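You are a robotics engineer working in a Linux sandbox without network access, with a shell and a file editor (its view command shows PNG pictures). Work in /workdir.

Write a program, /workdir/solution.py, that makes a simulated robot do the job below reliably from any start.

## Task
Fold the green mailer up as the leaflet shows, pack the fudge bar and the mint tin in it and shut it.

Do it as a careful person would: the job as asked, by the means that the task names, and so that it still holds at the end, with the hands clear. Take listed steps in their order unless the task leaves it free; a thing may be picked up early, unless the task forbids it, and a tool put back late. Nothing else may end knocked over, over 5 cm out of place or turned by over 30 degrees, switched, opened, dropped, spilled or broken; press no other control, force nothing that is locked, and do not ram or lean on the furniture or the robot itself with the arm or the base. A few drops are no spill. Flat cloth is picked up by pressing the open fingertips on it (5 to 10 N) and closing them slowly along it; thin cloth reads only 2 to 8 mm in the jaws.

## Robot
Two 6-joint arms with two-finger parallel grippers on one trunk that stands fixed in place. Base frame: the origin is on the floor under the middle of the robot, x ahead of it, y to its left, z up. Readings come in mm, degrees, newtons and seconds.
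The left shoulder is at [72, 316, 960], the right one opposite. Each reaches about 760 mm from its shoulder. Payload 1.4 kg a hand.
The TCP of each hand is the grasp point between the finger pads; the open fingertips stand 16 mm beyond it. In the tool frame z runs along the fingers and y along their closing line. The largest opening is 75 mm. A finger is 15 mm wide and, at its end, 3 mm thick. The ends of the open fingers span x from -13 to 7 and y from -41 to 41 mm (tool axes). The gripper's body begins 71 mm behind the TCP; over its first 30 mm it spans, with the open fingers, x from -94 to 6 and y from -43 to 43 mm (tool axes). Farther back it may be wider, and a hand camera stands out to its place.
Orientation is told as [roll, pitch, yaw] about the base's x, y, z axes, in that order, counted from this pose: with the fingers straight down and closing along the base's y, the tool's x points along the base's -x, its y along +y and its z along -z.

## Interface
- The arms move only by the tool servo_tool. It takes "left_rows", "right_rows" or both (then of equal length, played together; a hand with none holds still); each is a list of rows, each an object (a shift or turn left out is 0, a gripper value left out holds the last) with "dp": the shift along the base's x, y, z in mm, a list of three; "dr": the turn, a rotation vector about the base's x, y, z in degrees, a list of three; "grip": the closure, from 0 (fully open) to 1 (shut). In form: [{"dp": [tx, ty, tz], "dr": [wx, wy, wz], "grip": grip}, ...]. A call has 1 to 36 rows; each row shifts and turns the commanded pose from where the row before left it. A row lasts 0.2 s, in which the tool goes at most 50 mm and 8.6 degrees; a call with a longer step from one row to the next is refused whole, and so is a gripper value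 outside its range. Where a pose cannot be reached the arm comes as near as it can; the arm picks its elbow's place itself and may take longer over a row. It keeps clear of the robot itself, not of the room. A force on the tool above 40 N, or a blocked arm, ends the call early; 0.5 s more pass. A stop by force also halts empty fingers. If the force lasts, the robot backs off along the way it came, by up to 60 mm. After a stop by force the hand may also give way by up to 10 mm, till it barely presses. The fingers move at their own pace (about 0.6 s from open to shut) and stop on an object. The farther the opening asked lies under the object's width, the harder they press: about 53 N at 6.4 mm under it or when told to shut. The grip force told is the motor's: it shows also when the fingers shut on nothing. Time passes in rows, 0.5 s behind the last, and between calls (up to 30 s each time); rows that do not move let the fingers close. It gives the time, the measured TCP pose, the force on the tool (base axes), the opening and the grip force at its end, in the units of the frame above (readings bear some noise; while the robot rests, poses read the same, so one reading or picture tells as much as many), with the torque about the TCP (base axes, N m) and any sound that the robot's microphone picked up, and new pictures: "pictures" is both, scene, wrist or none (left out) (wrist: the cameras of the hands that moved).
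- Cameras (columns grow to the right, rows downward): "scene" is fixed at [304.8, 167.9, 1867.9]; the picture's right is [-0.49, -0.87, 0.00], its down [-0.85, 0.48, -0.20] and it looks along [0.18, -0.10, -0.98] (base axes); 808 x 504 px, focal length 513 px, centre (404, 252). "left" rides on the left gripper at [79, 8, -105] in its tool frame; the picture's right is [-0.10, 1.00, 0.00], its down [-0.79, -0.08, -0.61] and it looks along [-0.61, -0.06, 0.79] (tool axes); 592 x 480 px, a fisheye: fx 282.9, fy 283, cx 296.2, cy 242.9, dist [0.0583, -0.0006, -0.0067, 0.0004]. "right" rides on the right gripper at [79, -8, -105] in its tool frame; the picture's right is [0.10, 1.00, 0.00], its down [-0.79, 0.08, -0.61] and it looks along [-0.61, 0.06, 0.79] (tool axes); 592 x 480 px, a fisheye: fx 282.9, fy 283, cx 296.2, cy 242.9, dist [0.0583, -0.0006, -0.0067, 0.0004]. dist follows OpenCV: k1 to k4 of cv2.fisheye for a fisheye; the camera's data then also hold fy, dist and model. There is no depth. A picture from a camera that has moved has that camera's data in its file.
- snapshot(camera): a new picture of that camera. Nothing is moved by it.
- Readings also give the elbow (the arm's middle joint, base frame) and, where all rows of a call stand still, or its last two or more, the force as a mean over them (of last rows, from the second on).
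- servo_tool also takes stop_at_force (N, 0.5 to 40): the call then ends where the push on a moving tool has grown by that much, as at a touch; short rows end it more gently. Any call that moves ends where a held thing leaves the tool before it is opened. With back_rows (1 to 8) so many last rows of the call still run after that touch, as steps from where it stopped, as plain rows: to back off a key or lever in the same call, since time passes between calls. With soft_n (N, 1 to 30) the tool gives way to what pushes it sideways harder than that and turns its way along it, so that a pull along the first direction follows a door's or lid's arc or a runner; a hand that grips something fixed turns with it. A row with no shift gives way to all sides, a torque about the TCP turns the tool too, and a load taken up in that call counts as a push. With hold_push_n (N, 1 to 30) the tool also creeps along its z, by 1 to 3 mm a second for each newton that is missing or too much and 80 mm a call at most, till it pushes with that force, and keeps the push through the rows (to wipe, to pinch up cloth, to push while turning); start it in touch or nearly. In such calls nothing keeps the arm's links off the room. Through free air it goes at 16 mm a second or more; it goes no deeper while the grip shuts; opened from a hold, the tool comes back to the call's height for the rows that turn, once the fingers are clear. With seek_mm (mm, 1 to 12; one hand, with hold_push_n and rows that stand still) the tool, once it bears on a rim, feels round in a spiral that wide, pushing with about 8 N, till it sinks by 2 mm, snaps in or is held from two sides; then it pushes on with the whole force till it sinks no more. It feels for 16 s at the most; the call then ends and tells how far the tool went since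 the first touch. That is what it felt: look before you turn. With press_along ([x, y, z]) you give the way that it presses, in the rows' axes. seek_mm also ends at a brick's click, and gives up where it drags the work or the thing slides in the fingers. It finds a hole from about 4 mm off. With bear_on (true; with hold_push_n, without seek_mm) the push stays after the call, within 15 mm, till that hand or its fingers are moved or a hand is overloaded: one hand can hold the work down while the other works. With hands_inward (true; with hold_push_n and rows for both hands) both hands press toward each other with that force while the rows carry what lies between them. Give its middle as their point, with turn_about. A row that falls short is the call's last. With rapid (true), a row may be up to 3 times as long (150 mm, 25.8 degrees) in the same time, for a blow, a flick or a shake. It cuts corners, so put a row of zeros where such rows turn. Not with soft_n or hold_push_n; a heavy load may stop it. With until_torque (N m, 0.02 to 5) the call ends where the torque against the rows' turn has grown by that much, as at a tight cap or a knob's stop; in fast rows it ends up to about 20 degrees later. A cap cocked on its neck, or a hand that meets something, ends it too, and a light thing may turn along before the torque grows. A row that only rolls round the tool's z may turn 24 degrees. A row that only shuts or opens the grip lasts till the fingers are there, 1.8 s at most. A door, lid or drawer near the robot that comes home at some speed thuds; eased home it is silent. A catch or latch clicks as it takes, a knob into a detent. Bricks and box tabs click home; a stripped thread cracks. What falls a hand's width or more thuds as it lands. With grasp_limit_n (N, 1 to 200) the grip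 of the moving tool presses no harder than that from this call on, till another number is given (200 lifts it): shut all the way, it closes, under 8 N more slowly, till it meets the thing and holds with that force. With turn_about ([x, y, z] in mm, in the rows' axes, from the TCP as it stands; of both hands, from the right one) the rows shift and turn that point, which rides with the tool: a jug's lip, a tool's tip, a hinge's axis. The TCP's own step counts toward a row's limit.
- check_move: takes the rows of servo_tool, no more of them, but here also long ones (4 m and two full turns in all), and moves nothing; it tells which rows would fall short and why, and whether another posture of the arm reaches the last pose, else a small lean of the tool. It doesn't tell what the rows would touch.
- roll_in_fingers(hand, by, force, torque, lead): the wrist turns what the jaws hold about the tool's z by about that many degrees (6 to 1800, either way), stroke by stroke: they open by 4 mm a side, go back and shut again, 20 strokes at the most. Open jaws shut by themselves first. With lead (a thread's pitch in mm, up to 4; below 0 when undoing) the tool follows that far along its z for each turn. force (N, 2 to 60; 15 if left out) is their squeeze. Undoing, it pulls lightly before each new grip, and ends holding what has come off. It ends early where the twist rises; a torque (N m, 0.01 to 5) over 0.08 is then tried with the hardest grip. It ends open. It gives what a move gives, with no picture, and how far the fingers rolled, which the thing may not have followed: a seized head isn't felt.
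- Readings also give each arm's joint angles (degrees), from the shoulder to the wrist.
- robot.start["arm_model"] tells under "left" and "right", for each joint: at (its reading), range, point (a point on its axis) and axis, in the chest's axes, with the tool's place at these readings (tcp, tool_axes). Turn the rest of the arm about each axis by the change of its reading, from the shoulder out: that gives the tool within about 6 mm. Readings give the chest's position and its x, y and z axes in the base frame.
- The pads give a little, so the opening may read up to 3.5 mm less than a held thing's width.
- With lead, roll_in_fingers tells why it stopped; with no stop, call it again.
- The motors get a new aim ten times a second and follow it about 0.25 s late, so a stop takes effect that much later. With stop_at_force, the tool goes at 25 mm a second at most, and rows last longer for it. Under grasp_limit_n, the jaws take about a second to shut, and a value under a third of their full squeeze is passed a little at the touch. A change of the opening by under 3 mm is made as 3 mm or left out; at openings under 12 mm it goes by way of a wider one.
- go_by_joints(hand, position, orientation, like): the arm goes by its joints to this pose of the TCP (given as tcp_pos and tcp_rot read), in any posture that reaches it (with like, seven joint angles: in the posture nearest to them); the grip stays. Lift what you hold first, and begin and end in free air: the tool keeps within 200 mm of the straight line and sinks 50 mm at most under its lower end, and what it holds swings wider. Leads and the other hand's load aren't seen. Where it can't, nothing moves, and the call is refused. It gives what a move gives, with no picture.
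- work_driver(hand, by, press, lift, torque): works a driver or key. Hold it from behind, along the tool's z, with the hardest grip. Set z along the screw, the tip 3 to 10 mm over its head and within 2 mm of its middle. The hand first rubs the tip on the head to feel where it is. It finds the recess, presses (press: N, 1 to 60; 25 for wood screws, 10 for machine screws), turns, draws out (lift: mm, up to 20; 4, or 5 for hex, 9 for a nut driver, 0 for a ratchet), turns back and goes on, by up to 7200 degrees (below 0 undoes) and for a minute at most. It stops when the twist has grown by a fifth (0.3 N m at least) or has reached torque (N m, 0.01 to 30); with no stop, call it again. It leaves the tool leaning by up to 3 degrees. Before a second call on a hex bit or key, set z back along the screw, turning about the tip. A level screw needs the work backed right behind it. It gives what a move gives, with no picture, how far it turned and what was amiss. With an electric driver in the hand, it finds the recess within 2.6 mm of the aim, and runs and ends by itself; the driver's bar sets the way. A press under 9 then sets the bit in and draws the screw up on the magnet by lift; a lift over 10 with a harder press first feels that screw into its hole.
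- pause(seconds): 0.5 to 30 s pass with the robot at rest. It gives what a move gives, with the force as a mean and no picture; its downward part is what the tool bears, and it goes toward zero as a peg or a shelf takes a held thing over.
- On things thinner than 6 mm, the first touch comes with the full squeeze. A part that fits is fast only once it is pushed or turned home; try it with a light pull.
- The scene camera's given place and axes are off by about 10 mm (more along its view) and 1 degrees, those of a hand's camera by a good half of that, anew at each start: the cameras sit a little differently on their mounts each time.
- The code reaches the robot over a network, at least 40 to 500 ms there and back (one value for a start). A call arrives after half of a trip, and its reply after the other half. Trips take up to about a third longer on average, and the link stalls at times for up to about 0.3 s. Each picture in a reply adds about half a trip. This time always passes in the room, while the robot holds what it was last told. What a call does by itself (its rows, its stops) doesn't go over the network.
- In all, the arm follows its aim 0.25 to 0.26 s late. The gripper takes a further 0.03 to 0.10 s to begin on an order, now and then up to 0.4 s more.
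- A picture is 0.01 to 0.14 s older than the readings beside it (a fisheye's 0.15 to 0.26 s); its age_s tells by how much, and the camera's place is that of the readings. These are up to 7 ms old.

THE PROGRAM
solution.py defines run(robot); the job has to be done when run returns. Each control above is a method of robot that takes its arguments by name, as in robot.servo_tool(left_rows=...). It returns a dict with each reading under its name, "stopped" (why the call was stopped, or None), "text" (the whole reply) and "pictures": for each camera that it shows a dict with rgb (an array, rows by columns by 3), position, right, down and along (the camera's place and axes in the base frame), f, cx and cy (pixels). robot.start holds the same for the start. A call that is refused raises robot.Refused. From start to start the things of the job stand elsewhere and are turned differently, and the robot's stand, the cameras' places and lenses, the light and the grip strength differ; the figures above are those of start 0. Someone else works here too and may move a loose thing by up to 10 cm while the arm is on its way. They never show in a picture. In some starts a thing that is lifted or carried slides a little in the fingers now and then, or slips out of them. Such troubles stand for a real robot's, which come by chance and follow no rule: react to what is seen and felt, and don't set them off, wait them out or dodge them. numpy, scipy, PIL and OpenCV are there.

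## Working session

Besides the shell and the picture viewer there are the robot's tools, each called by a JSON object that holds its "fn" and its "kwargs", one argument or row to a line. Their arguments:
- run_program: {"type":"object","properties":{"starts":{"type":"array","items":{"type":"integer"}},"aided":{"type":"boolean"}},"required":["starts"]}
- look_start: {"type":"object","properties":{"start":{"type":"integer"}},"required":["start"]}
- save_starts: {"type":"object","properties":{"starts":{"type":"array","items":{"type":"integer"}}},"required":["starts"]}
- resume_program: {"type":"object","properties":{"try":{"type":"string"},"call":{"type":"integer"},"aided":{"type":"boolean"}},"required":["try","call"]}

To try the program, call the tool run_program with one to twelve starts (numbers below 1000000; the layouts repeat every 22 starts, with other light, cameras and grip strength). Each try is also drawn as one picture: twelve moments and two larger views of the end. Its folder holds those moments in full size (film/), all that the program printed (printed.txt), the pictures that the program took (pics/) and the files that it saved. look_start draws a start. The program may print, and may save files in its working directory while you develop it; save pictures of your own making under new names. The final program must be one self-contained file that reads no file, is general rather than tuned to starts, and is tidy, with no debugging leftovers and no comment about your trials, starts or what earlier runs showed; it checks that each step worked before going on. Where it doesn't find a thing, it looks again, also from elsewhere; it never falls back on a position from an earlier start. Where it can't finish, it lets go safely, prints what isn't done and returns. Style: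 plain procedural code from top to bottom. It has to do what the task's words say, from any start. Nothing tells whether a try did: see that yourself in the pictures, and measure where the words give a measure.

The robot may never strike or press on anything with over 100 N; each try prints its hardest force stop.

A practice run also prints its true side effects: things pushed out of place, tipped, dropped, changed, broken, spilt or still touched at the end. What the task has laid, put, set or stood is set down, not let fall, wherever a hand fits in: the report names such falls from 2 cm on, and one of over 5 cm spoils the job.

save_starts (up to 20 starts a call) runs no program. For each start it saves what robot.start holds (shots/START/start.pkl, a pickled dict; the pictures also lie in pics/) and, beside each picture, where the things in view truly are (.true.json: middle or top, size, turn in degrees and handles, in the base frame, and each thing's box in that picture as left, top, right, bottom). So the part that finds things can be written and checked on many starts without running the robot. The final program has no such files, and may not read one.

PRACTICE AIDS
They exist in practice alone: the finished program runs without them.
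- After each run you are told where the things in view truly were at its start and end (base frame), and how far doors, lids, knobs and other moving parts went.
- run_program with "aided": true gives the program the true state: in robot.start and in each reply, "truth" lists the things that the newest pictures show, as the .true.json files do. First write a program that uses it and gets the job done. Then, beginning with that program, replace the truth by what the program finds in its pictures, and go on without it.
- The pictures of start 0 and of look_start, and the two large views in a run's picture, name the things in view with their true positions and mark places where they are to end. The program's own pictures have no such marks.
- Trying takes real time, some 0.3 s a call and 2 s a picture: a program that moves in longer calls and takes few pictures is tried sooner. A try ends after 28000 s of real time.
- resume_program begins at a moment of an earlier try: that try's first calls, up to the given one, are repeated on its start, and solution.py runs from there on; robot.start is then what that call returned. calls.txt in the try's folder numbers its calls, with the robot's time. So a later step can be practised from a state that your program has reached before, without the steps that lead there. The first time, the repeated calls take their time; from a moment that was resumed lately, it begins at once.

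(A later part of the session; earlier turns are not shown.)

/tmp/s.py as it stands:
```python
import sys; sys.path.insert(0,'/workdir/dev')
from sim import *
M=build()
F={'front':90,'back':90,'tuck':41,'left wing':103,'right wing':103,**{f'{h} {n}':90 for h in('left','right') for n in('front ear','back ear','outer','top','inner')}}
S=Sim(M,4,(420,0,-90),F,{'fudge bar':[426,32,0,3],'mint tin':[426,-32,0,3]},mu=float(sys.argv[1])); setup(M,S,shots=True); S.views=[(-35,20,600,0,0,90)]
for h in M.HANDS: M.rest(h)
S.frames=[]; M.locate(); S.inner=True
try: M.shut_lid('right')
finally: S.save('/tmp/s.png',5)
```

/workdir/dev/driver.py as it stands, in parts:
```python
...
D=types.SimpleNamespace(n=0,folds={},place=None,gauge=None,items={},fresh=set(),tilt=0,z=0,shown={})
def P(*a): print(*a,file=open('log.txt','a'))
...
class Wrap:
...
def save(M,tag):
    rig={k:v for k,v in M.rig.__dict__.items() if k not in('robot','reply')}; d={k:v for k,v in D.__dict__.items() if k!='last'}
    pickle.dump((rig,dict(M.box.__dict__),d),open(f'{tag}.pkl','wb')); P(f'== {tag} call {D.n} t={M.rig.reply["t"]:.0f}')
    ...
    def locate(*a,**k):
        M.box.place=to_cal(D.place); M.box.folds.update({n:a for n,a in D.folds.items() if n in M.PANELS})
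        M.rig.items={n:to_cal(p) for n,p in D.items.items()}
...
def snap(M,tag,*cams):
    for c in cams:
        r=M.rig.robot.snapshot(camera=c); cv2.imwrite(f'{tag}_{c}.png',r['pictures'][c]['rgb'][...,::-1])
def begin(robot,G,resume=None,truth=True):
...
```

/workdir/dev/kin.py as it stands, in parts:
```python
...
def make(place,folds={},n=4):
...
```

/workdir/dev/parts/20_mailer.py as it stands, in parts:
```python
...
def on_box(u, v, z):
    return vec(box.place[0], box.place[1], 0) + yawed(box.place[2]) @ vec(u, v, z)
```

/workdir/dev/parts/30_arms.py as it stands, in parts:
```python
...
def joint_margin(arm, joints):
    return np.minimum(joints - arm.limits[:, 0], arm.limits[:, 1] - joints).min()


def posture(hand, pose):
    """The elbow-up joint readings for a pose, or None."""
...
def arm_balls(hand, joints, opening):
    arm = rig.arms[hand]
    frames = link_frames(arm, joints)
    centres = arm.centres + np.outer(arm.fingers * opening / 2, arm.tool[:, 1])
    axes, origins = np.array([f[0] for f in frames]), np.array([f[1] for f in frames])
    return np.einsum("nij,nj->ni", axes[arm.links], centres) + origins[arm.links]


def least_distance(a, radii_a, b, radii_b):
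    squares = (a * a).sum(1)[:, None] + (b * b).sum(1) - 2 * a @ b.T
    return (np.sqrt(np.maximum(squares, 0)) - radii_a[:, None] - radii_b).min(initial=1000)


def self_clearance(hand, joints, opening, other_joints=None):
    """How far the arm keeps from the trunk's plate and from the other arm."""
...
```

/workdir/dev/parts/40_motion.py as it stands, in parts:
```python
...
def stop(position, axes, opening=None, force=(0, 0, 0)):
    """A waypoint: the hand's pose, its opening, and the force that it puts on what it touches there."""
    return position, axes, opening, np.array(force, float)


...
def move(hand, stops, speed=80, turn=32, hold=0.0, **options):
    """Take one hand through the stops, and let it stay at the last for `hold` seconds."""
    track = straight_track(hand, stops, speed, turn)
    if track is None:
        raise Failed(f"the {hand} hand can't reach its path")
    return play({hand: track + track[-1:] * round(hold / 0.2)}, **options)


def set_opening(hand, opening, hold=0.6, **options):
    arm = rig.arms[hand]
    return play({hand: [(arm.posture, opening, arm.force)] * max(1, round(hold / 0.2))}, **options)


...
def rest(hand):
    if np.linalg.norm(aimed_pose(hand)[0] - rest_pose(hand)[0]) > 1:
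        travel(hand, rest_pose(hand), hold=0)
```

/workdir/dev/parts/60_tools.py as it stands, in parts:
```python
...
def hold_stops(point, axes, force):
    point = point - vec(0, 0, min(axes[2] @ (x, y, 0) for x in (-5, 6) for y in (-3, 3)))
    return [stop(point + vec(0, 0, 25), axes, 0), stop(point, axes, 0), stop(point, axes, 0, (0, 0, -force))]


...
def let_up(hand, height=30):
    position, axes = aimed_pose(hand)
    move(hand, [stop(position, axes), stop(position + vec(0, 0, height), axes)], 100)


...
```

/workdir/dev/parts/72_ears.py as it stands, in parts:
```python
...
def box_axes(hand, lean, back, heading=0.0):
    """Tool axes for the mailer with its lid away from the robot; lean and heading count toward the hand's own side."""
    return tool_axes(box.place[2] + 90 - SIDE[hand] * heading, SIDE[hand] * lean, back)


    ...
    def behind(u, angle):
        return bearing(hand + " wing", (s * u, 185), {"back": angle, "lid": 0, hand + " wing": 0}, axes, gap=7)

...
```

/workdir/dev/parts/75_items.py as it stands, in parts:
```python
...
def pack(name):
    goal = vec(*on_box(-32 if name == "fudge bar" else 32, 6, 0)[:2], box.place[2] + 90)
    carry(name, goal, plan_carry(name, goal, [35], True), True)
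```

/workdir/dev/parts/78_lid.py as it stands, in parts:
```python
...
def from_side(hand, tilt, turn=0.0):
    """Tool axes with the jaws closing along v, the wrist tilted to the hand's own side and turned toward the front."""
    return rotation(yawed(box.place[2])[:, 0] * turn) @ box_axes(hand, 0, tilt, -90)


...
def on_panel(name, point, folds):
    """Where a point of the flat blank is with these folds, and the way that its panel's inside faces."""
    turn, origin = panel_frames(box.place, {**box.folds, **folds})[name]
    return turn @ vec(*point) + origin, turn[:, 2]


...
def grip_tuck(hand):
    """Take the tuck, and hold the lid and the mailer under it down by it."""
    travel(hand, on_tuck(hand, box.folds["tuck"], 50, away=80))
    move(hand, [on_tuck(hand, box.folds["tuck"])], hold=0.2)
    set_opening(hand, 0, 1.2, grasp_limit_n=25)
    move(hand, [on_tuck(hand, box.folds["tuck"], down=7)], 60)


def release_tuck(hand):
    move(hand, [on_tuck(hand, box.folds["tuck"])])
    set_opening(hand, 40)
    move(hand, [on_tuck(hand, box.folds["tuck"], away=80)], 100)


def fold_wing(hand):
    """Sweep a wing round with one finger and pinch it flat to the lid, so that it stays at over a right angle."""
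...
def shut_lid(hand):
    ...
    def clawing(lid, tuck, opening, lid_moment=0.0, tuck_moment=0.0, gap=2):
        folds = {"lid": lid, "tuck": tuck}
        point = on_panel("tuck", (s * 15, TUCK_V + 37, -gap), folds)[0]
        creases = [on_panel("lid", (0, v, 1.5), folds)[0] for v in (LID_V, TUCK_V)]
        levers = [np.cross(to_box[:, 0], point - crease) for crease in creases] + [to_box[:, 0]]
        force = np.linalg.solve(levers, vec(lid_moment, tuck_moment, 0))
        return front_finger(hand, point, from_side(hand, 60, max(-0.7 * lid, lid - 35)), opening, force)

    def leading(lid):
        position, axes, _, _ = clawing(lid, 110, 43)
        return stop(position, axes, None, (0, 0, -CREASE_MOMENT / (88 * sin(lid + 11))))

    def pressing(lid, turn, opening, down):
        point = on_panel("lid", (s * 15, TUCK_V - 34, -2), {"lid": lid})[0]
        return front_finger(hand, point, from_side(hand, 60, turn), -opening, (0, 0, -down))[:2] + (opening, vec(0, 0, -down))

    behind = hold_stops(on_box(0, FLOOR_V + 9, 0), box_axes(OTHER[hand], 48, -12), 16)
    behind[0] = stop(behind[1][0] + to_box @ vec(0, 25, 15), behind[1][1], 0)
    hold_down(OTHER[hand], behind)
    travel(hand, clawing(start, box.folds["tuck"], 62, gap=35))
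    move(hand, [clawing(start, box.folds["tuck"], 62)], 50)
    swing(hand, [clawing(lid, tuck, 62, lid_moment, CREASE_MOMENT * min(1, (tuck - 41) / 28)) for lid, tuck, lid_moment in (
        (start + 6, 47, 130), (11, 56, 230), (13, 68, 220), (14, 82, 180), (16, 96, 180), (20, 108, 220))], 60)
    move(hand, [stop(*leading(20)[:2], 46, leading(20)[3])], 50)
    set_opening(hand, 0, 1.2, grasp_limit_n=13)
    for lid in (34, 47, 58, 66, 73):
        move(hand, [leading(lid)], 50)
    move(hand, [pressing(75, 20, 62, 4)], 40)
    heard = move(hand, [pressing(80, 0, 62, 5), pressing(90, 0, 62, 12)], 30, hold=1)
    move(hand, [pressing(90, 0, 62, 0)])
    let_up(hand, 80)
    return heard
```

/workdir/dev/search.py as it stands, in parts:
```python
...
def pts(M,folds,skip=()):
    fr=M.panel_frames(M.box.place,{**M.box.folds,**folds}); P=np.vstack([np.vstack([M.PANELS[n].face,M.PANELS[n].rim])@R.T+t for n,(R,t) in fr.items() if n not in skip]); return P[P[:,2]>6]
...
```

```bash
cd /workdir && cat dev/sim.py; sed -n 1,200p dev/parts/57_table.py; cat dev/search.py
```

```text
"""own mujoco stand-in for the robot (no pictures)"""
import sys,os,json,pickle,types,glob; sys.path.insert(0,'/workdir/dev')
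import numpy as np, mujoco, cv2
from scipy.spatial.transform import Rotation as Rot
def build(extra=()):
    M=types.ModuleType('main'); exec(compile(''.join(open(f).read() for f in sorted(glob.glob('/workdir/dev/parts/*.py'))),'main','exec'),M.__dict__); return M
f3=lambda v:' '.join('%.6g'%x for x in np.ravel(v))
def quat(R): x,y,z,w=Rot.from_matrix(R).as_quat(); return f3([w,x,y,z])
KP=np.array([80,80,80,40,15,15.]); KD=np.array([5,5,5,1.5,.6,.4]); FR=np.array([.35,.45,.35,.08,.06,.04])
class Sim:
    class Refused(Exception): pass
    def __init__(s,M,n=10,place=None,folds=None,items=None,mu=.7,mucard=.45,mutable=.5,k=1.,frac=.6,edge=200,seed=0):
        s.M=M; st=pickle.load(open(f'/workdir/shots/{n}/start.pkl','rb')); T={t['name']:t for t in json.load(open(f'/workdir/shots/{n}/pics/000_scene.true.json'))['things']}
        s.start=st; M.rig.robot=s; s.arm={h:M.load_arm(h) for h in M.HANDS}; s.frac=frac
        pl=lambda t:[*t['centre'][:2],t['yaw']]
        place=pl(T['green mailer']) if place is None else place
        items=items or {k_:pl(T[k_]) if k_ in T else [400,d,0] for k_,d in(('fudge bar',450),('mint tin',-450))}
        mesh=[];
        def mg(name,P,extra=''): mesh.append(f'<mesh name="{name}" vertex="{f3(np.array(P)/1e3)}"/>'); return f'<geom name="{name}" type="mesh" mesh="{name}" {extra}/>'
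        def panel(nm):
            p=M.PANELS[nm]; o=p.outline; lo,hi=o.min(0),o.max(0); ar=cv2.contourArea(o[:,:2].astype(np.float32)); ex=f'mass="{ar*.5e-6}" friction="{mucard}" contype="1" conaffinity="1" rgba=".2 .6 .35 1"'
            g=f'<geom name="{nm}" type="box" pos="{f3((lo+hi)/2e3)}" size="{f3((hi-lo)[:2]/2e3)} .0015" {ex}/>' if len(o)==4 else mg(nm,np.r_[o+[0,0,1.5],o-[0,0,1.5]],ex)
            if p.parent:
                L=np.ptp(o@p.axis); j=f'<joint name="{nm}" pos="{f3(p.pivot/1e3)}" axis="{f3(p.axis)}" range="-120 175" stiffness="{k*L*1.5e-3/13*57.3}" damping="{L*3e-5}" armature="4e-5" solreflimit=".004 1" solimplimit=".99 .999 .001"/>'
                hd=f'<body name="{nm}">'+j
            else: hd=f'<body name="{nm}" pos="{place[0]/1e3} {place[1]/1e3} 0" euler="0 0 {place[2]}"><freejoint name="floor"/>'
            return hd+g+''.join(panel(c) for c in M.PANELS if M.PANELS[c].parent==nm)+'</body>'
        def arm(h):
            a=s.arm[h]; x=''; ct='contype="2" conaffinity="1"'; tcp=a.tip-16*a.tool[:,2]; ms=[.5,1.4,1.,.4,.35,.6]
            for i in range(6):
                com=(a.points[i]+(a.points[i+1] if i<5 else tcp))/2e3
                x+=f'<body name="{h}{i}" gravcomp="1"><inertial pos="{f3(com)}" mass="{ms[i]}" diaginertia="{f3([ms[i]*.003]*3)}"/><joint name="{h}{i}" pos="{f3(a.points[i]/1e3)}" axis="{f3(a.axes[i])}" damping="{KD[i]}" armature="{.03 if i<3 else .003}" frictionloss="{FR[i]}" solimpfriction=".99 .999 .001"/>'
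                if i<5: x+=''.join(f'<geom name="{h[0]}link{i}_{j}" type="sphere" pos="{f3(c/1e3)}" size="{(r-8)/1e3}" {ct} rgba=".9 .9 .9 1"/>' for j,(c,l,r) in enumerate(zip(a.centres,a.links,a.radii)) if l==i)
            cy=-8*M.SIDE[h]; col=f'{ct} friction="{mu}" rgba="{".3 .3 .6" if h=="left" else ".6 .3 .3"} 1"'
            x+=f'<body name="{h}tool" gravcomp="1" pos="{f3(tcp/1e3)}" quat="{quat(a.tool)}"><inertial pos="-.04 0 -.08" mass=".1" diaginertia="1e-4 1e-4 1e-4"/>'
            x+=f'<geom name="{h[0]}plate" type="box" pos="-.047 0 -.071" size=".053 .048 .014" {col}/><geom name="{h[0]}motor" type="cylinder" pos="-.044 0 -.135" size=".031 .055" {col}/><geom name="{h[0]}mbox" type="box" pos="-.085 0 -.1" size=".016 .026 .016" {col}/>'
            x+=f'<geom name="{h[0]}bar" type="capsule" fromto="-.01 0 -.12 .075 {cy/1e3} -.12" size=".009" {col}/><geom name="{h[0]}cam" type="sphere" pos=".087 {cy/1e3} -.116" size=".018" {col}/>'
            for g in(-1,1):
                sec=[(16,-5,3,3),(0,-18,5,3),(-22,-40,12,4),(-35,-60,17,4),(-47,-94,21,8),(-57,-94,25,12)]; P=lambda z,x0,t,t2:[(6,0,z),(6,g*t,z),(x0,0,z),(x0,g*t2,z)]
                x+=f'<body name="{h}f{g}" gravcomp="1"><inertial pos="0 0 -.03" mass=".05" diaginertia="2e-5 2e-5 2e-5"/><joint name="{h}f{g}" type="slide" axis="0 {g} 0" range="0 .0375" damping="60" armature=".5"/>'
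                x+=''.join(mg(f'{h[0]}f{g:+d}_{j}',P(*sec[j])+P(*sec[j+1]),col+' condim="4"') for j in range(5))+'</body>'
            return x+'</body>'*7
        body=panel('floor')+arm('left')+arm('right')
        for nm,L in(('fudge bar',85),('mint tin',76)): p=items[nm]; body+=f'<body name="{nm}" pos="{p[0]/1e3} {p[1]/1e3} {.009+(p[3]/1e3 if len(p)>3 else 0)}" euler="0 0 {p[2]}"><freejoint name="{nm}"/><geom name="{nm}" type="box" size="{L/2e3} .024 .009" mass=".05" contype="1" conaffinity="1" rgba="{".8 .1 .1" if L>80 else "1 1 1"} 1"/></body>'
        eq=''.join(f'<joint joint1="{h}f1" joint2="{h}f-1" solref=".004 1" solimp=".99 .999 .001"/>' for h in M.HANDS)
        ex=''.join(f'<exclude body1="{h} outer" body2="{h} inner"/><exclude body1="floor" body2="{h} inner"/>' for h in M.HANDS)
        act=''.join(''.join(f'<position joint="{h}{i}" kp="{KP[i]}"/>' for i in range(6))+f'<position joint="{h}f1" kp="16000" forcerange="-90 90"/>' for h in M.HANDS)
        s.m=m=mujoco.MjModel.from_xml_string(f'<mujoco><option timestep=".002" cone="elliptic" impratio="10" integrator="implicitfast"><flag multiccd="enable"/></option><default><geom solref=".004 1" solimp=".98 .999 .0005"/></default><asset>{"".join(mesh)}</asset><worldbody><geom name="table" type="box" pos="{edge/1e3+.35} 0 -.02" size=".35 .7 .02" friction="{mutable}" rgba=".85 .7 .45 1"/>{body}</worldbody><equality>{eq}</equality><contact>{ex}</contact><actuator>{act}</actuator></mujoco>')
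        s.d=d=mujoco.MjData(m); s.names=[n_ for n_ in M.PANELS if n_!='floor']; s.adr=np.array([m.joint(n_).qposadr[0] for n_ in s.names]); s.jid=np.array([m.joint(n_).id for n_ in s.names])
        s.ja={h:m.joint(h+'0').qposadr[0] for h in M.HANDS}; s.cmd={h:s.arm[h].zero.copy() for h in M.HANDS}; s.open={h:75. for h in M.HANDS}; s.gc=dict(s.open); s.lock=set(); s.t=0
        for i,h in enumerate(M.HANDS): d.qpos[s.ja[h]+6:s.ja[h]+8]=.0375; d.ctrl[7*i+6]=.0375
        s.k0=m.jnt_stiffness[s.jid].copy(); s.top=np.zeros(len(s.names))
        for n_,a in (folds or {}).items():
            if n_!='floor' and a>2: i=s.adr[s.names.index(n_)]; d.qpos[i]=m.qpos_spring[i]=np.radians(a); s.top[s.names.index(n_)]=max(a/.58,a+18)
        s.peak=np.zeros(len(s.names)); s.touch={}; s.frames=[]; s.sound=''; s.film=None; s.step(s.cmd,s.cmd,.4); s.start=dict(st,**s.reply())
    def step(s,a,b,T):
        m,d,M=s.m,s.d,s.M; n=round(T/.02)
        for j in range(n):
            for i,h in enumerate(M.HANDS):
                d.ctrl[7*i:7*i+6]=np.radians(a[h]+(b[h]-a[h])*(j+1)/n-s.arm[h].zero)
                s.gc[h]+=np.clip((s.open[h] if s.open[h]>0 else -8)-s.gc[h],-2.5,2.5); d.ctrl[7*i+6]=s.gc[h]/2e3
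            mujoco.mj_step(m,d,10); q=np.degrees(d.qpos[s.adr]); r=np.degrees(m.qpos_spring[s.adr])
            s.top=np.maximum(s.top,q); r=np.maximum(r,.42*(q-14)); r+=np.maximum(0,np.minimum(s.frac*q,q-14)-r)*.02/1.2; r-=np.maximum(0,r-q-9)*.02/1.2; m.jnt_stiffness[s.jid]=s.k0*13*np.maximum(1,s.top/13)**.15/np.maximum(13,.42*s.top+7)
            for h in M.HANDS:
                i=[s.names.index(f'{h} {x}') for x in('outer','top','inner')]
                if h not in s.lock and q[i[0]]>80:
                    R=d.body('floor').xmat.reshape(3,3); bi=d.body(h+' inner'); e=R.T@(bi.xpos+bi.xmat.reshape(3,3)@[M.SIDE[h]*.225,0,.0015]-d.body('floor').xpos)*1e3
                    if abs(e[0])>85 and e[2]<8: s.lock.add(h); s.sound+=' sound: a click'
                if h in s.lock: r[i]=90; m.jnt_stiffness[s.jid[i]]=3
            m.qpos_spring[s.adr]=np.radians(r); s.peak=np.maximum(s.peak,q)
            if j%2==0:
                f=np.zeros(6)
                for ci,(g1,g2) in enumerate(d.contact.geom):
                    if s.inner and m.geom_contype[g1]==m.geom_contype[g2]==1 and 'table' not in(m.geom(g1).name,m.geom(g2).name):
                        mujoco.mj_contactForce(m,d,ci,f); key=short(m.geom(g1).name)+'~'+short(m.geom(g2).name); s.touch[key]=max(s.touch.get(key,0),f[0])
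                    if (m.geom_contype[g1]==2)!=(m.geom_contype[g2]==2):
                        if m.geom_contype[g2]==2: g1,g2=g2,g1
                        mujoco.mj_contactForce(m,d,ci,f); key=m.geom(g1).name+'>'+short(m.geom(g2).name); s.touch[key]=max(s.touch.get(key,0),f[0])
        s.t+=T
    def q(s,h): return s.arm[h].zero+np.degrees(s.d.qpos[s.ja[h]:s.ja[h]+6])
    def servo_tool(s,left_rows=None,right_rows=None,grasp_limit_n=None,**k):
        M=s.M; rows={h:r for h,r in (('left',left_rows),('right',right_rows)) if r}; s.sound=''; s.guard=99
        for h in rows:
            if grasp_limit_n: s.m.actuator_forcerange[7*M.HANDS.index(h)+6]=[-2*min(45,grasp_limit_n),90]
        for i in range(len(next(iter(rows.values())))):
            old=dict(s.cmd)
            for h,R in rows.items():
                row=R[i]; assert np.linalg.norm(row['dp'])<=50 and np.linalg.norm(row['dr'])<=8.6,row
                p,Q=M.model_pose(s.arm[h],s.cmd[h]); Q2=M.rotation(row['dr'])@Q
                s.cmd[h]=M.solve_joints(s.arm[h],(p+row['dp']+16*(Q2[:,2]-Q[:,2]),Q2),s.cmd[h]) if np.abs(row['dp']+row['dr']).max()>1e-6 else s.cmd[h]
                if s.cmd[h] is None: s.cmd[h]=old[h]; s.sound+=' LIMIT'
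                if 'grip' in row: s.open[h]=75*(1-row['grip'])
            s.step(old,s.cmd,.2)
            for h in rows: s.guard=min(s.guard,M.self_clearance(h,s.cmd[h],s.open[h],s.cmd[M.OTHER[h]]))
            if s.film and s.film[0]<=s.t<=s.film[1] and round(s.t/.2)%s.film[2]==0: s.shot()
        s.step(s.cmd,s.cmd,.6); return s.reply()
    def pause(s,seconds): s.step(s.cmd,s.cmd,seconds); return s.reply()
    def snapshot(s,camera): return s.reply()
    def place(s,nm='floor'):
        b=s.d.body(nm); R=b.xmat.reshape(3,3); return np.array([*b.xpos[:2]*1e3,np.degrees(np.arctan2(R[1,0],R[0,0]))]),b.xpos[2]*1e3,np.degrees(np.arccos(min(1,R[2,2])))
    def folds(s): return dict(zip(s.names,np.degrees(s.d.qpos[s.adr])))
    def reply(s):
        r={'stopped':None,'text':s.sound,'pictures':{},'t':s.t}
        for h in s.M.HANDS:
            q=s.q(h); r[h+'_joint angles']=np.insert(q,2,0); r[h+'_width']=s.d.qpos[s.ja[h]+6]*2e3; r[h+'_wrist_force']=np.zeros(3)
        return r
    def shot(s,views=None,W=330,H=260):
        m,d=s.m,s.d; (x,y,yaw),_,_=s.place(); out=[]
        for (az,el,dist,*c) in views or s.views:
            Y=s.M.yawed(yaw); c=np.array([x,y,0])+Y@(c or [0,0,60]); f=-Y@s.M.yawed(az)@[np.cos(np.radians(el)),0,np.sin(np.radians(el))]; r=np.cross(f,[0,0,1]); r/=np.linalg.norm(r); dn=np.cross(f,r)
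            u,v=np.meshgrid(np.arange(W)-W/2,np.arange(H)-H/2); V=f+(u[...,None]*r+v[...,None]*dn)/(W*1.5); V/=np.linalg.norm(V,axis=-1,keepdims=True)
            gid=np.zeros(W*H,np.int32); dd=np.zeros(W*H); nn=np.zeros(W*H*3); mujoco.mj_multiRay(m,d,(c-f*dist)/1e3,V.ravel(),None,1,-1,gid,dd,nn,W*H,3.)
            L=np.array([.3,.5,.81]); im=m.geom_rgba[gid,:3]*(.62+.38*nn.reshape(-1,3)@L)[:,None]; im[gid<0]=.85; im=im.reshape(H,W,3); g=m.geom_bodyid[gid].reshape(H,W)
            im[1:,1:][(g[1:,1:]!=g[:-1,1:])|(g[1:,1:]!=g[1:,:-1])]*=.4; im=(im[...,::-1]*255).astype(np.uint8).copy(); cv2.putText(im,'%.1f'%s.t,(3,14),0,.45,(0,0,0)); out.append(im)
        s.frames+=out
    views=[(-60,25,620)]; inner=False
    def save(s,fn='/tmp/s.png',cols=4):
        F=s.frames+[s.frames[0]*0]*(-len(s.frames)%cols); cv2.imwrite(fn,np.vstack([np.hstack(F[i:i+cols]) for i in range(0,len(F),cols)]))
def short(n): return {'floor':'floor','table':'table','front':'F','back':'B','lid':'L','tuck':'T'}.get(n) or ''.join(w[0] for w in n.split())
def setup(M,S,noise=0,verbose=True,seed=0,shots=False):
    """wire the program to the stand-in: truth instead of vision, log after each call"""
    rng=np.random.default_rng(seed); M.rig.robot=S; M.rig.reply=S.start; M.rig.arms={h:M.load_arm(h) for h in M.HANDS}; M.rig.fixtures=np.zeros((0,3)); M.rig.items={}
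    for a in M.rig.arms.values(): a.shift=rng.normal(0,noise,3)*[1,1,.7]
    def locate(*a,**k):
        M.box.place=S.place()[0]; M.box.folds=S.folds()
    M.locate=locate; locate(); play=M.play
    def logged(tracks,**k):
        S.touch={}; S.peak*=0; before=S.folds(); r=play(tracks,**k); fr=sys._getframe(1)
        while fr.f_code.co_name in('move','travel','set_opening','rest','work','hold_down','let_up','move_both','swing','bear_down'): fr=fr.f_back
        p,z,tl=S.place(); F=S.folds()
        if verbose: print('%.0f %s:%d'%(S.t,fr.f_code.co_name,fr.f_lineno),*['%s e%s w%.0f'%(h[0],','.join('%.0f'%x for x in (M.pose_now(h)[0]-M.aimed_pose(h)[0])@M.yawed(p[2])),M.width_now(h)) for h in tracks],'box%.0f,%.0f,%.0f'%tuple(p)+('/z%.0f,t%.0f'%(z,tl) if tl>1 or z>1 else ''),
            *[f'{short(n)}={F[n]:.0f}'+(f'^{pk:.0f}' if pk>max(F[n],before[n])+3 else '') for n,pk in zip(S.names,S.peak) if abs(F[n]-before[n])>1.5 or pk>before[n]+4],'|',*[f'{k_}:{v:.0f}' for k_,v in S.touch.items() if v>.3],S.sound,'GUARD%.0f'%S.guard if S.guard<4 else '')
        if shots: S.shot()
        return r
    M.play=logged
def map_table(views):
    """Find the table's near edge and ends, and the foot of the leaflet that stands at its back."""
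    xs, ys = np.arange(120, 850, 5), np.arange(-750, 751, 5)
    grid = np.stack([*np.meshgrid(xs, ys, indexing="ij"), np.zeros((len(xs), len(ys)))], axis=-1)
    votes = np.zeros((2, len(xs), len(ys)))
    for view in views:
        pixels, sight = project(view, grid), grid - view.camera[0]
        weight = sample(view.clear, pixels) * (sight[..., 2] / np.linalg.norm(sight, axis=-1)) ** 4
        votes += weight * [sample(view.colour["table"], pixels) > 1, sample(view.colour["mailer"], pixels) < 1]
    wood = votes[0] > 0.3 * votes[1] + 1e-3
    wood = cv2.morphologyEx(wood.astype(np.uint8), cv2.MORPH_OPEN, np.ones((5, 5))) > 0
    middle = np.abs(ys) < 450
    near = np.percentile(xs[wood[:, middle].argmax(axis=0)], 35)
    strip = wood[(xs > near + 20) & (xs < near + 220)].mean(axis=0) > 0.4
    behind = xs > near + 370
    blank = np.zeros(wood.shape, np.uint8)
    for rim, _, _ in mailer_faces(box.place, box.folds):
        cv2.fillPoly(blank, [((rim[:, 1::-1] - (ys[0], xs[0])) / 5).round().astype(np.int32)], 1)
    solid = ~wood & (cv2.dilate(blank, np.ones((5, 5))) == 0)
    solid = cv2.morphologyEx(solid.astype(np.uint8), cv2.MORPH_OPEN, np.ones((5, 25))) > 0
    rows = np.flatnonzero(behind & solid[:, np.abs(ys) < 380].any(axis=1))
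    far = xs[rows[0]] if len(rows) else near + 430
    rig.table = SimpleNamespace(near=near, far=far, right=ys[strip].min(), left=ys[strip].max())
    rig.fixtures = np.mgrid[far:far + 1, -450:451:25, 20:321:25].reshape(3, -1).T.astype(float)



"""search tool orientations along a path: max-min clearance with smooth turning"""
import sys; sys.path.insert(0,'/workdir/dev')
from kin import *
import itertools
def pts(M,folds,skip=()):
    fr=M.panel_frames(M.box.place,{**M.box.folds,**folds}); P=np.vstack([np.vstack([M.PANELS[n].face,M.PANELS[n].rim])@R.T+t for n,(R,t) in fr.items() if n not in skip]); return P[P[:,2]>6]
def search(M,hand,steps,H=range(-90,91,15),L=range(-45,71,10),B=range(-40,66,10),cap=18,w=.04,opening=0,near=26):
    """steps: (tip position, obstacle points[, extra(axes)->score])"""
    G=list(itertools.product(H,L,B)); A=np.array([M.box_axes(hand,l,b,h) for h,l,b in G]); arm=M.rig.arms[hand]
    loc=(arm.centres+np.outer(arm.fingers*opening/2,arm.tool[:,1])-arm.tip)@arm.tool; k=(arm.links==5)&(loc[:,2]<-near); loc,rad=loc[k],arm.radii[k]; layers=[]
    for p,obs,*ex in steps:
        c=[]
        for i,R in enumerate(A):
            b=p+loc@R.T; s=min((b[:,2]-rad).min()+4,M.least_distance(b,rad,obs,0),ex[0](R) if ex else 99)
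            if s>-6: c.append((min(s,cap),i))
        c=sorted(c,reverse=True)[:500]; o=[]
        for s,i in c:
            j=M.posture(hand,(p,A[i]))
            if j is not None: o.append((min(s,M.joint_margin(arm,j),M.self_clearance(hand,j,opening)),i))
        layers.append(o)
    cost=np.array([3*(cap-s) for s,i in layers[0]]); bp=[]
    for a,b in zip(layers,layers[1:]):
        Ra,Rb=A[[i for _,i in a]],A[[i for _,i in b]]; d=np.degrees(np.arccos(np.clip((np.einsum('aij,bij->ab',Ra,Rb)-1)/2,-1,1)))
        T=cost[:,None]+w*d**2; bp.append(T.argmin(0)); cost=T.min(0)+[3*(cap-s) for s,i in b]
    i=cost.argmin(); out=[layers[-1][i]]
    for l,b in zip(layers[-2::-1],bp[::-1]): i=b[i]; out.insert(0,l[i])
    return [(G[i],round(s)) for s,i in out]
```

```bash
cd /workdir && cat > /tmp/k.py <<'E'
import sys; sys.path.insert(0,'/workdir/dev')
from search import *
F={'front':90,'back':90,'tuck':41,'left wing':103,'right wing':103,**{f'{h} {n}':90 for h in('left','right') for n in('front ear','back ear','outer','top','inner')}}
for X in (395,430,465):
  M=make((X,0,-90),F); arm=M.rig.arms['left']
  obs=np.vstack([pts(M,{'lid':l,'tuck':t}) for l,t in((0,41),(20,108),(45,108),(70,108))])
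  # right hand postures
  R=[]
  for l,t in((0,41),(20,108),(45,108),(73,108)):
    p=M.on_panel('tuck',(5,M.TUCK_V+37,-2),{'lid':l,'tuck':t})[0]; R.append(M.posture('right',(p,M.from_side('right',60,0))))
  out=[]
  for u in(0,-15):
   for h in range(-45,46,15):
    for l in(30,37,44,50):
     for b in(-25,-15,-8,0):
      A=M.box_axes('left',l,b,h); p=M.on_box(u,M.FLOOR_V+9,3); j=M.posture('left',(p,A))
      if j is None: continue
      B=M.arm_balls('left',j,0); loc=(arm.centres-arm.tip)@arm.tool; k=(arm.links<5)|(loc[:,2]<-40)
      c=M.least_distance(B[k],arm.radii[k],obs,0); t=(B[k,2]-arm.radii[k]).min()+4
      g=min(M.self_clearance('left',j,0,r) for r in R if r is not None)
      out.append((round(min(c,t,g,M.joint_margin(arm,j))),u,h,l,b,round(c),round(t),round(g),round(M.joint_margin(arm,j))))
  print(X,[r is not None for r in R]); [print('  ',o) for o in sorted(out,reverse=True)[:7]]
E
python3 /tmp/k.py
```

```text
395 [True, True, True, True]
   (10, -15, 0, 44, -15, 10, 12, 82, 26)
   (7, -15, 0, 37, -15, 7, 17, 74, 21)
   (6, 0, -15, 50, 0, 6, 18, 74, 38)
   (6, -15, -15, 50, 0, 6, 18, 82, 38)
   (5, 0, 0, 50, -8, 5, 13, 75, 38)
   (5, 0, 0, 50, -15, 10, 5, 80, 31)
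   (5, 0, 0, 44, -15, 5, 12, 74, 26)
430 [True, True, True, True]
   (6, -15, -15, 50, 0, 6, 18, 82, 17)
   (5, 0, 0, 50, -8, 5, 13, 75, 38)
   (5, -15, 0, 44, -8, 5, 18, 76, 34)
   (4, -15, 0, 50, -8, 4, 13, 82, 38)
   (4, -15, 0, 37, -8, 4, 22, 67, 27)
   (4, -15, -15, 44, 0, 4, 23, 73, 20)
   (2, 0, 0, 44, -8, 2, 18, 67, 34)
465 [True, True, True, True]
   (-2, -15, 15, 50, -15, -2, 5, 82, 33)
   (-5, -15, 30, 44, -25, -5, -2, 82, 36)
   (-5, -15, 0, 44, 0, -5, 23, 70, 41)
   (-6, 0, 0, 44, 0, -6, 23, 61, 39)
   (-6, -15, 0, 50, 0, -6, 18, 78, 41)
   (-6, -15, 0, 37, 0, -6, 27, 60, 35)
   (-7, 0, 0, 50, 0, -7, 18, 68, 41)
```

```bash
cd /workdir && python3 - <<'E'
import re
f='dev/parts/78_lid.py'; s=open(f).read()
s=s.replace('''    behind = hold_stops(on_box(0, FLOOR_V + 9, 0), box_axes(OTHER[hand], 48, -12), 16)
    behind[0] = stop(behind[1][0] + to_box @ vec(0, 25, 15), behind[1][1], 0)
''','''    behind = hold_stops(on_box(-s * 22, FLOOR_V + 9, 0), box_axes(OTHER[hand], 47, -6), 16)
    behind[0] = stop(behind[1][0] + to_box @ vec(-s * 25, 15, 20), behind[1][1], 0)
''')
s=s.replace('point = on_panel("tuck", (s * 15, TUCK_V + 37, -gap), folds)[0]','point = on_panel("tuck", (-s * 12, TUCK_V + 37, -gap), folds)[0]')
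s=s.replace('point = on_panel("lid", (s * 15, TUCK_V - 34, -2)','point = on_panel("lid", (-s * 12, TUCK_V - 34, -2)')
open(f,'w').write(s)
E
time python3 /tmp/s.py 0.65 2>&1 | tail -25
```

```text
2 <module>:6 l e1,1,-0 w75 box420,0,-90 |  
3 <module>:6 r e-1,0,-1 w75 box420,0,-90 |  
6 shut_lid:1311 l e1,-3,-3 w-2 box420,0,-90 |  
9 shut_lid:1311 l e-2,1,-1 w-2 box420,0,-90 | lf+1_0>table:16  
13 shut_lid:1312 r e-1,-1,-0 w62 box420,0,-90 | lf+1_0>table:16  
14 shut_lid:1313 r e1,2,-1 w62 box420,0,-90 | lf+1_0>table:16 rf+1_0>T:0  
15 shut_lid:1314 r e2,2,-2 w62 l e-2,1,-1 w-2 box420,0,-90 L=8 T=48 | lf+1_0>table:16 B~lt:0 B~rt:0 rf+1_0>T:2  
16 shut_lid:1314 r e3,1,-5 w62 l e-2,1,-1 w-2 box420,0,-90 L=15 T=57 | lf+1_0>table:16 B~lt:1 B~rt:1 rf+1_0>T:5  
17 shut_lid:1314 r e4,1,-7 w62 l e-2,1,-1 w-2 box420,0,-90 L=18 T=66 | lf+1_0>table:16 B~lt:1 B~rt:1 rf+1_0>T:8  
18 shut_lid:1314 r e5,2,-2 w63 l e-2,1,-1 w-2 box420,0,-90 L=20 T=69 | lf+1_0>table:16 B~lt:0 B~rt:0 rf+1_0>T:9  
19 shut_lid:1314 r e5,2,7 w63 l e-2,1,-1 w-2 box420,0,-90 L=22 T=76 | lf+1_0>table:16 rf+1_0>T:10  
20 shut_lid:1314 r e2,-4,6 w63 l e-2,1,-1 w-2 box423,2,-90 B=88 L=34 T=86 | lf+1_0>table:18 floor~fb:0 floor~mt:1 rf+1_0>T:11 lf-1_0>B:5 lf+1_0>B:3  
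21 shut_lid:1316 r e-3,-15,-3 w47 box423,2,-90 B=90 L=37 T=83^90 | lf+1_0>table:20 lf-1_0>B:5 lf+1_0>B:1 rf+1_0>T:11 lt~lbe:1 rt~rbe:1 rf-1_0>L:3  
23 shut_lid:1317 r e-3,-8,-3 w37 box423,2,-90 L=34 T=106 | lf+1_0>table:16 lf-1_0>B:1 lf+1_0>B:1 rf-1_0>L:12 rf+1_0>T:13  
24 shut_lid:1319 r e-3,-4,0 w33 box423,2,-90 L=45 T=112 | lf+1_0>table:16 B~lt:0 B~rt:0 lf-1_0>B:1 lf+1_0>B:1 rf-1_0>L:11 rf+1_0>T:14  
25 shut_lid:1319 r e-3,-4,0 w32 box423,2,-90 L=57 | lf+1_0>table:16 B~lt:1 B~rt:1 lf-1_0>B:1 lf+1_0>B:0 rf-1_0>L:12 rf+1_0>T:14  
26 shut_lid:1319 r e-3,-5,2 w30 box423,2,-90 L=67 T=108^114 | lf+1_0>table:16 B~lt:1 B~rt:1 lf-1_0>B:1 lf+1_0>B:1 rf-1_0>L:12 rf+1_0>T:13  
27 shut_lid:1319 r e-3,-6,0 w30 box423,2,-90 L=76 T=106 | lf+1_0>table:16 B~lt:0 B~rt:0 lf-1_0>B:1 lf+1_0>B:1 rf-1_0>L:12 rf+1_0>T:13  
28 shut_lid:1319 r e-3,-7,2 w28 box423,2,-90 F=87 L=82 T=108 | lf+1_0>table:16 B~lt:0 B~rt:0 lf-1_0>B:1 lf+1_0>B:1 rf-1_0>L:11 rf+1_0>T:13 rf+1_0>F:2  
29 shut_lid:1320 r e0,5,1 w62 box417,0,-90/z10,t10 T=96 | lf+1_0>table:17 floor~fb:0 floor~mt:0 lt~lfe:5 rt~rfe:5 B~lt:0 B~rt:0 lf-1_0>B:2 lf+1_0>B:1 rf-1_0>L:15 rf+1_0>T:13 rf+1_0>F:5 F~T:3  
33 shut_lid:1321 r e4,5,2 w62 box401,-3,-90 F=88 L=91 T=89 | lf+1_0>table:16 floor~fb:0 floor~mt:0 F~T:3 rf+1_0>F:9 lt~lfe:6 rt~rfe:6 B~lt:1 B~rt:1 rf-1_0>L:7  
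34 shut_lid:1322 r e2,4,3 w62 box401,-3,-90 | lf+1_0>table:16 F~T:1 rf+1_0>F:9 B~lt:0 B~rt:0 rf-1_0>L:4  
36 shut_lid:1323 r e1,1,-0 w62 box401,-3,-90 L=88 T=92 | lf+1_0>table:16 floor~fb:0 floor~mt:0 F~T:1 B~lt:1 B~rt:1 rf-1_0>L:4  
real	0m5.673s
user	0m5.695s
sys	0m0.066s
```

View /tmp/s.png

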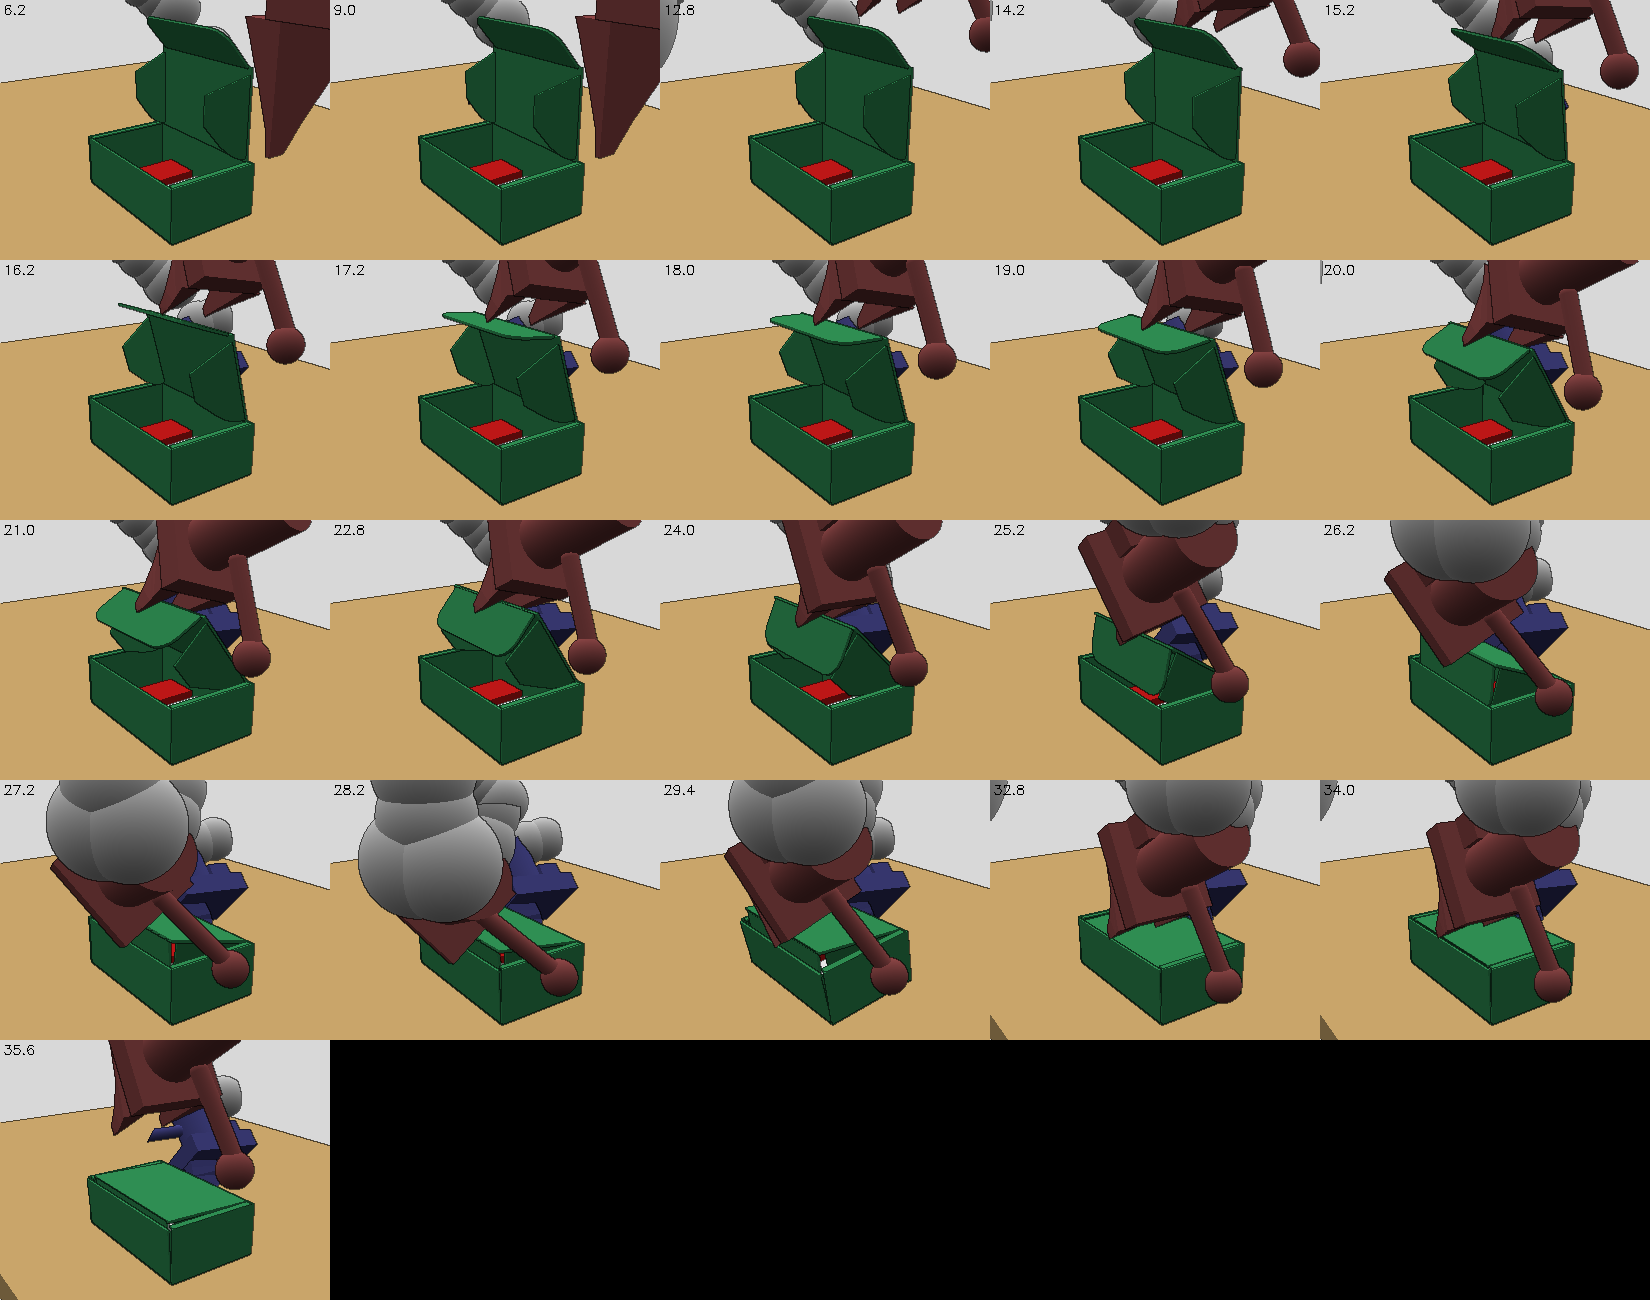

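```bash
cd /workdir && python3 - <<'E'
f='dev/parts/78_lid.py'; s=open(f).read()
s=s.replace('''    for lid in (34, 47, 58, 66, 73):
        move(hand, [leading(lid)], 50)
    move(hand, [pressing(75, 20, 62, 4)], 40)
''','''    for lid in (34, 47, 57, 65):
        move(hand, [leading(lid)], 50)
    set_opening(hand, 62, 0.4)
    move(hand, [pressing(73, 15, 62, 4)], 60)
''')
s=s.replace('''    let_up(hand, 80)
    return heard
''','''    let_up(hand, 80)
    move(OTHER[hand], behind[1::-1])
    return heard
''')
open(f,'w').write(s)
E
cat > solution.py <<'E'
import sys; sys.path.insert(0,'/workdir/dev')
from driver import *
def run(robot):
    M=begin(robot,globals(),'048_start4/sides')
    try:
        P(D.folds,D.items)
        pack('fudge bar'); snap(M,'a','left'); M.locate()
        pack('mint tin'); snap(M,'b','right','scene'); M.locate()
        save(M,'packed')
        grip_tuck('left'); fold_wing('right'); rest('right'); release_tuck('left'); rest('left'); snap(M,'c','right'); M.locate()
        save(M,'wing')
    except Exception: P(traceback.format_exc()[-900:])
E
```

```text
(no output)
```

{"fn": "resume_program", "kwargs": {
  "try": "048_start4",
  "call": 207,
  "aided": true
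}}

```text
start 4: the program ran to its end; ended at 643 s after 44 calls; force stops 0; side effects: none; picture: runs/049_start4/film.png
truly, at the start (base frame, mm): green mailer middle [424.0, 114.0, 741.0], turned 94.0 degrees; fudge bar middle [496.0, 361.0, 749.0], turned 72.0 degrees; green mailer inside top [420.0, 114.0, 743.0], turned 94.0 degrees; mint tin middle [425.0, -365.0, 749.0], turned 31.0 degrees; chocolate mousse middle [300.0, -650.0, 769.0], turned -90.0 degrees; green mailer right inner wall middle [409.0, 308.0, 741.0], turned to 0.0 degrees (shut 90.0, open 0.0); green mailer right wall top middle [412.0, 274.0, 741.0], turned to 0.0 degrees (shut 90.0, open 0.0); green mailer right back ear middle [329.0, 223.0, 741.0], turned to 0.0 degrees (shut 90.0, open 0.0); green mailer right lid wing middle [241.0, 207.0, 741.0], turned to 0.0 degrees (shut 90.0, open 0.0); pistachio mousse middle [300.0, -725.0, 769.0], turned -90.0 degrees; green mailer right outer wall middle [414.0, 239.0, 741.0], turned to 0.0 degrees (shut 90.0, open 0.0); green mailer right front ear middle [502.0, 235.0, 741.0], turned to -0.0 degrees (shut 90.0, open 0.0); raspberry mousse middle [300.0, -800.0, 769.0], turned -90.0 degrees; red napkin middle [491.0, -750.0, 762.0], its own corners [[414.0, -772.0, 745.0], [484.0, -844.0, 741.0], [566.0, -836.0, 772.0], [409.0, -635.0, 744.0]], 18% lying open; green mailer lid middle [250.0, 102.0, 741.0], turned to -0.0 degrees (shut 90.0, open 0.0)
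truly, at the end (base frame, mm): green mailer middle [428.0, 8.0, 741.0], turned -88.0 degrees; fudge bar middle [430.0, 40.0, 752.0], turned 2.0 degrees; green mailer inside top [432.0, 8.0, 743.0], turned -88.0 degrees; mint tin middle [423.0, -24.0, 752.0], turned 3.0 degrees; green mailer left lid wing middle [481.0, 115.0, 860.0], turned to 0.1 degrees (shut 90.0, open 0.0); green mailer left wall top middle [424.0, 98.0, 805.0], turned to 81.2 degrees (shut 90.0, open 0.0); green mailer left outer wall middle [424.0, 101.0, 773.0], turned to 89.6 degrees (shut 90.0, open 0.0); green mailer left inner wall middle [424.0, 94.0, 775.0], turned to 98.1 degrees (shut 90.0, open 0.0); green mailer right wall top middle [431.0, -82.0, 805.0], turned to 79.3 degrees (shut 90.0, open 0.0); green mailer right lid wing middle [465.0, -68.0, 860.0], turned to 101.4 degrees (shut 90.0, open 0.0); green mailer right outer wall middle [431.0, -86.0, 773.0], turned to 89.7 degrees (shut 90.0, open 0.0); green mailer right inner wall middle [431.0, -78.0, 775.0], turned to 100.0 degrees (shut 90.0, open 0.0); chocolate mousse middle [300.0, -650.0, 769.0], turned -90.0 degrees; green mailer tuck flap middle [485.0, 10.0, 942.0], turned to 1.4 degrees (shut 90.0, open 0.0); green mailer front wall middle [371.0, 6.0, 773.0], turned to 90.1 degrees (shut 90.0, open 0.0); green mailer lid middle [485.0, 10.0, 859.0], turned to -0.1 degrees (shut 90.0, open 0.0)
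truly, parts that move: green mailer right inner wall turns from 90 (shut) to 0 (open) degrees: 0 at the start, -0.2 to 108.7 on the way, 100 at the end; green mailer right wall top turns from 90 (shut) to 0 (open) degrees: 0 at the start, -0.3 to 91.2 on the way, 79.3 at the end; green mailer right back ear turns from 90 (shut) to 0 (open) degrees: 0 at the start, 0 to 89.8 on the way, 89.5 at the end; green mailer right lid wing turns from 90 (shut) to 0 (open) degrees: 0 at the start, 0 to 172 on the way, 101.4 at the end; green mailer right outer wall turns from 90 (shut) to 0 (open) degrees: 0 at the start, 0 to 90.3 on the way, 89.7 at the end; green mailer right front ear turns from 90 (shut) to 0 (open) degrees: -0 at the start, -0 to 94.1 on the way, 89.5 at the end; green mailer lid turns from 90 (shut) to 0 (open) degrees: -0 at the start, -1.1 to 1.4 on the way, -0.1 at the end; green mailer front wall turns from 90 (shut) to 0 (open) degrees: 90.3 at the start, 82.8 to 91.1 on the way, 90.1 at the end
```

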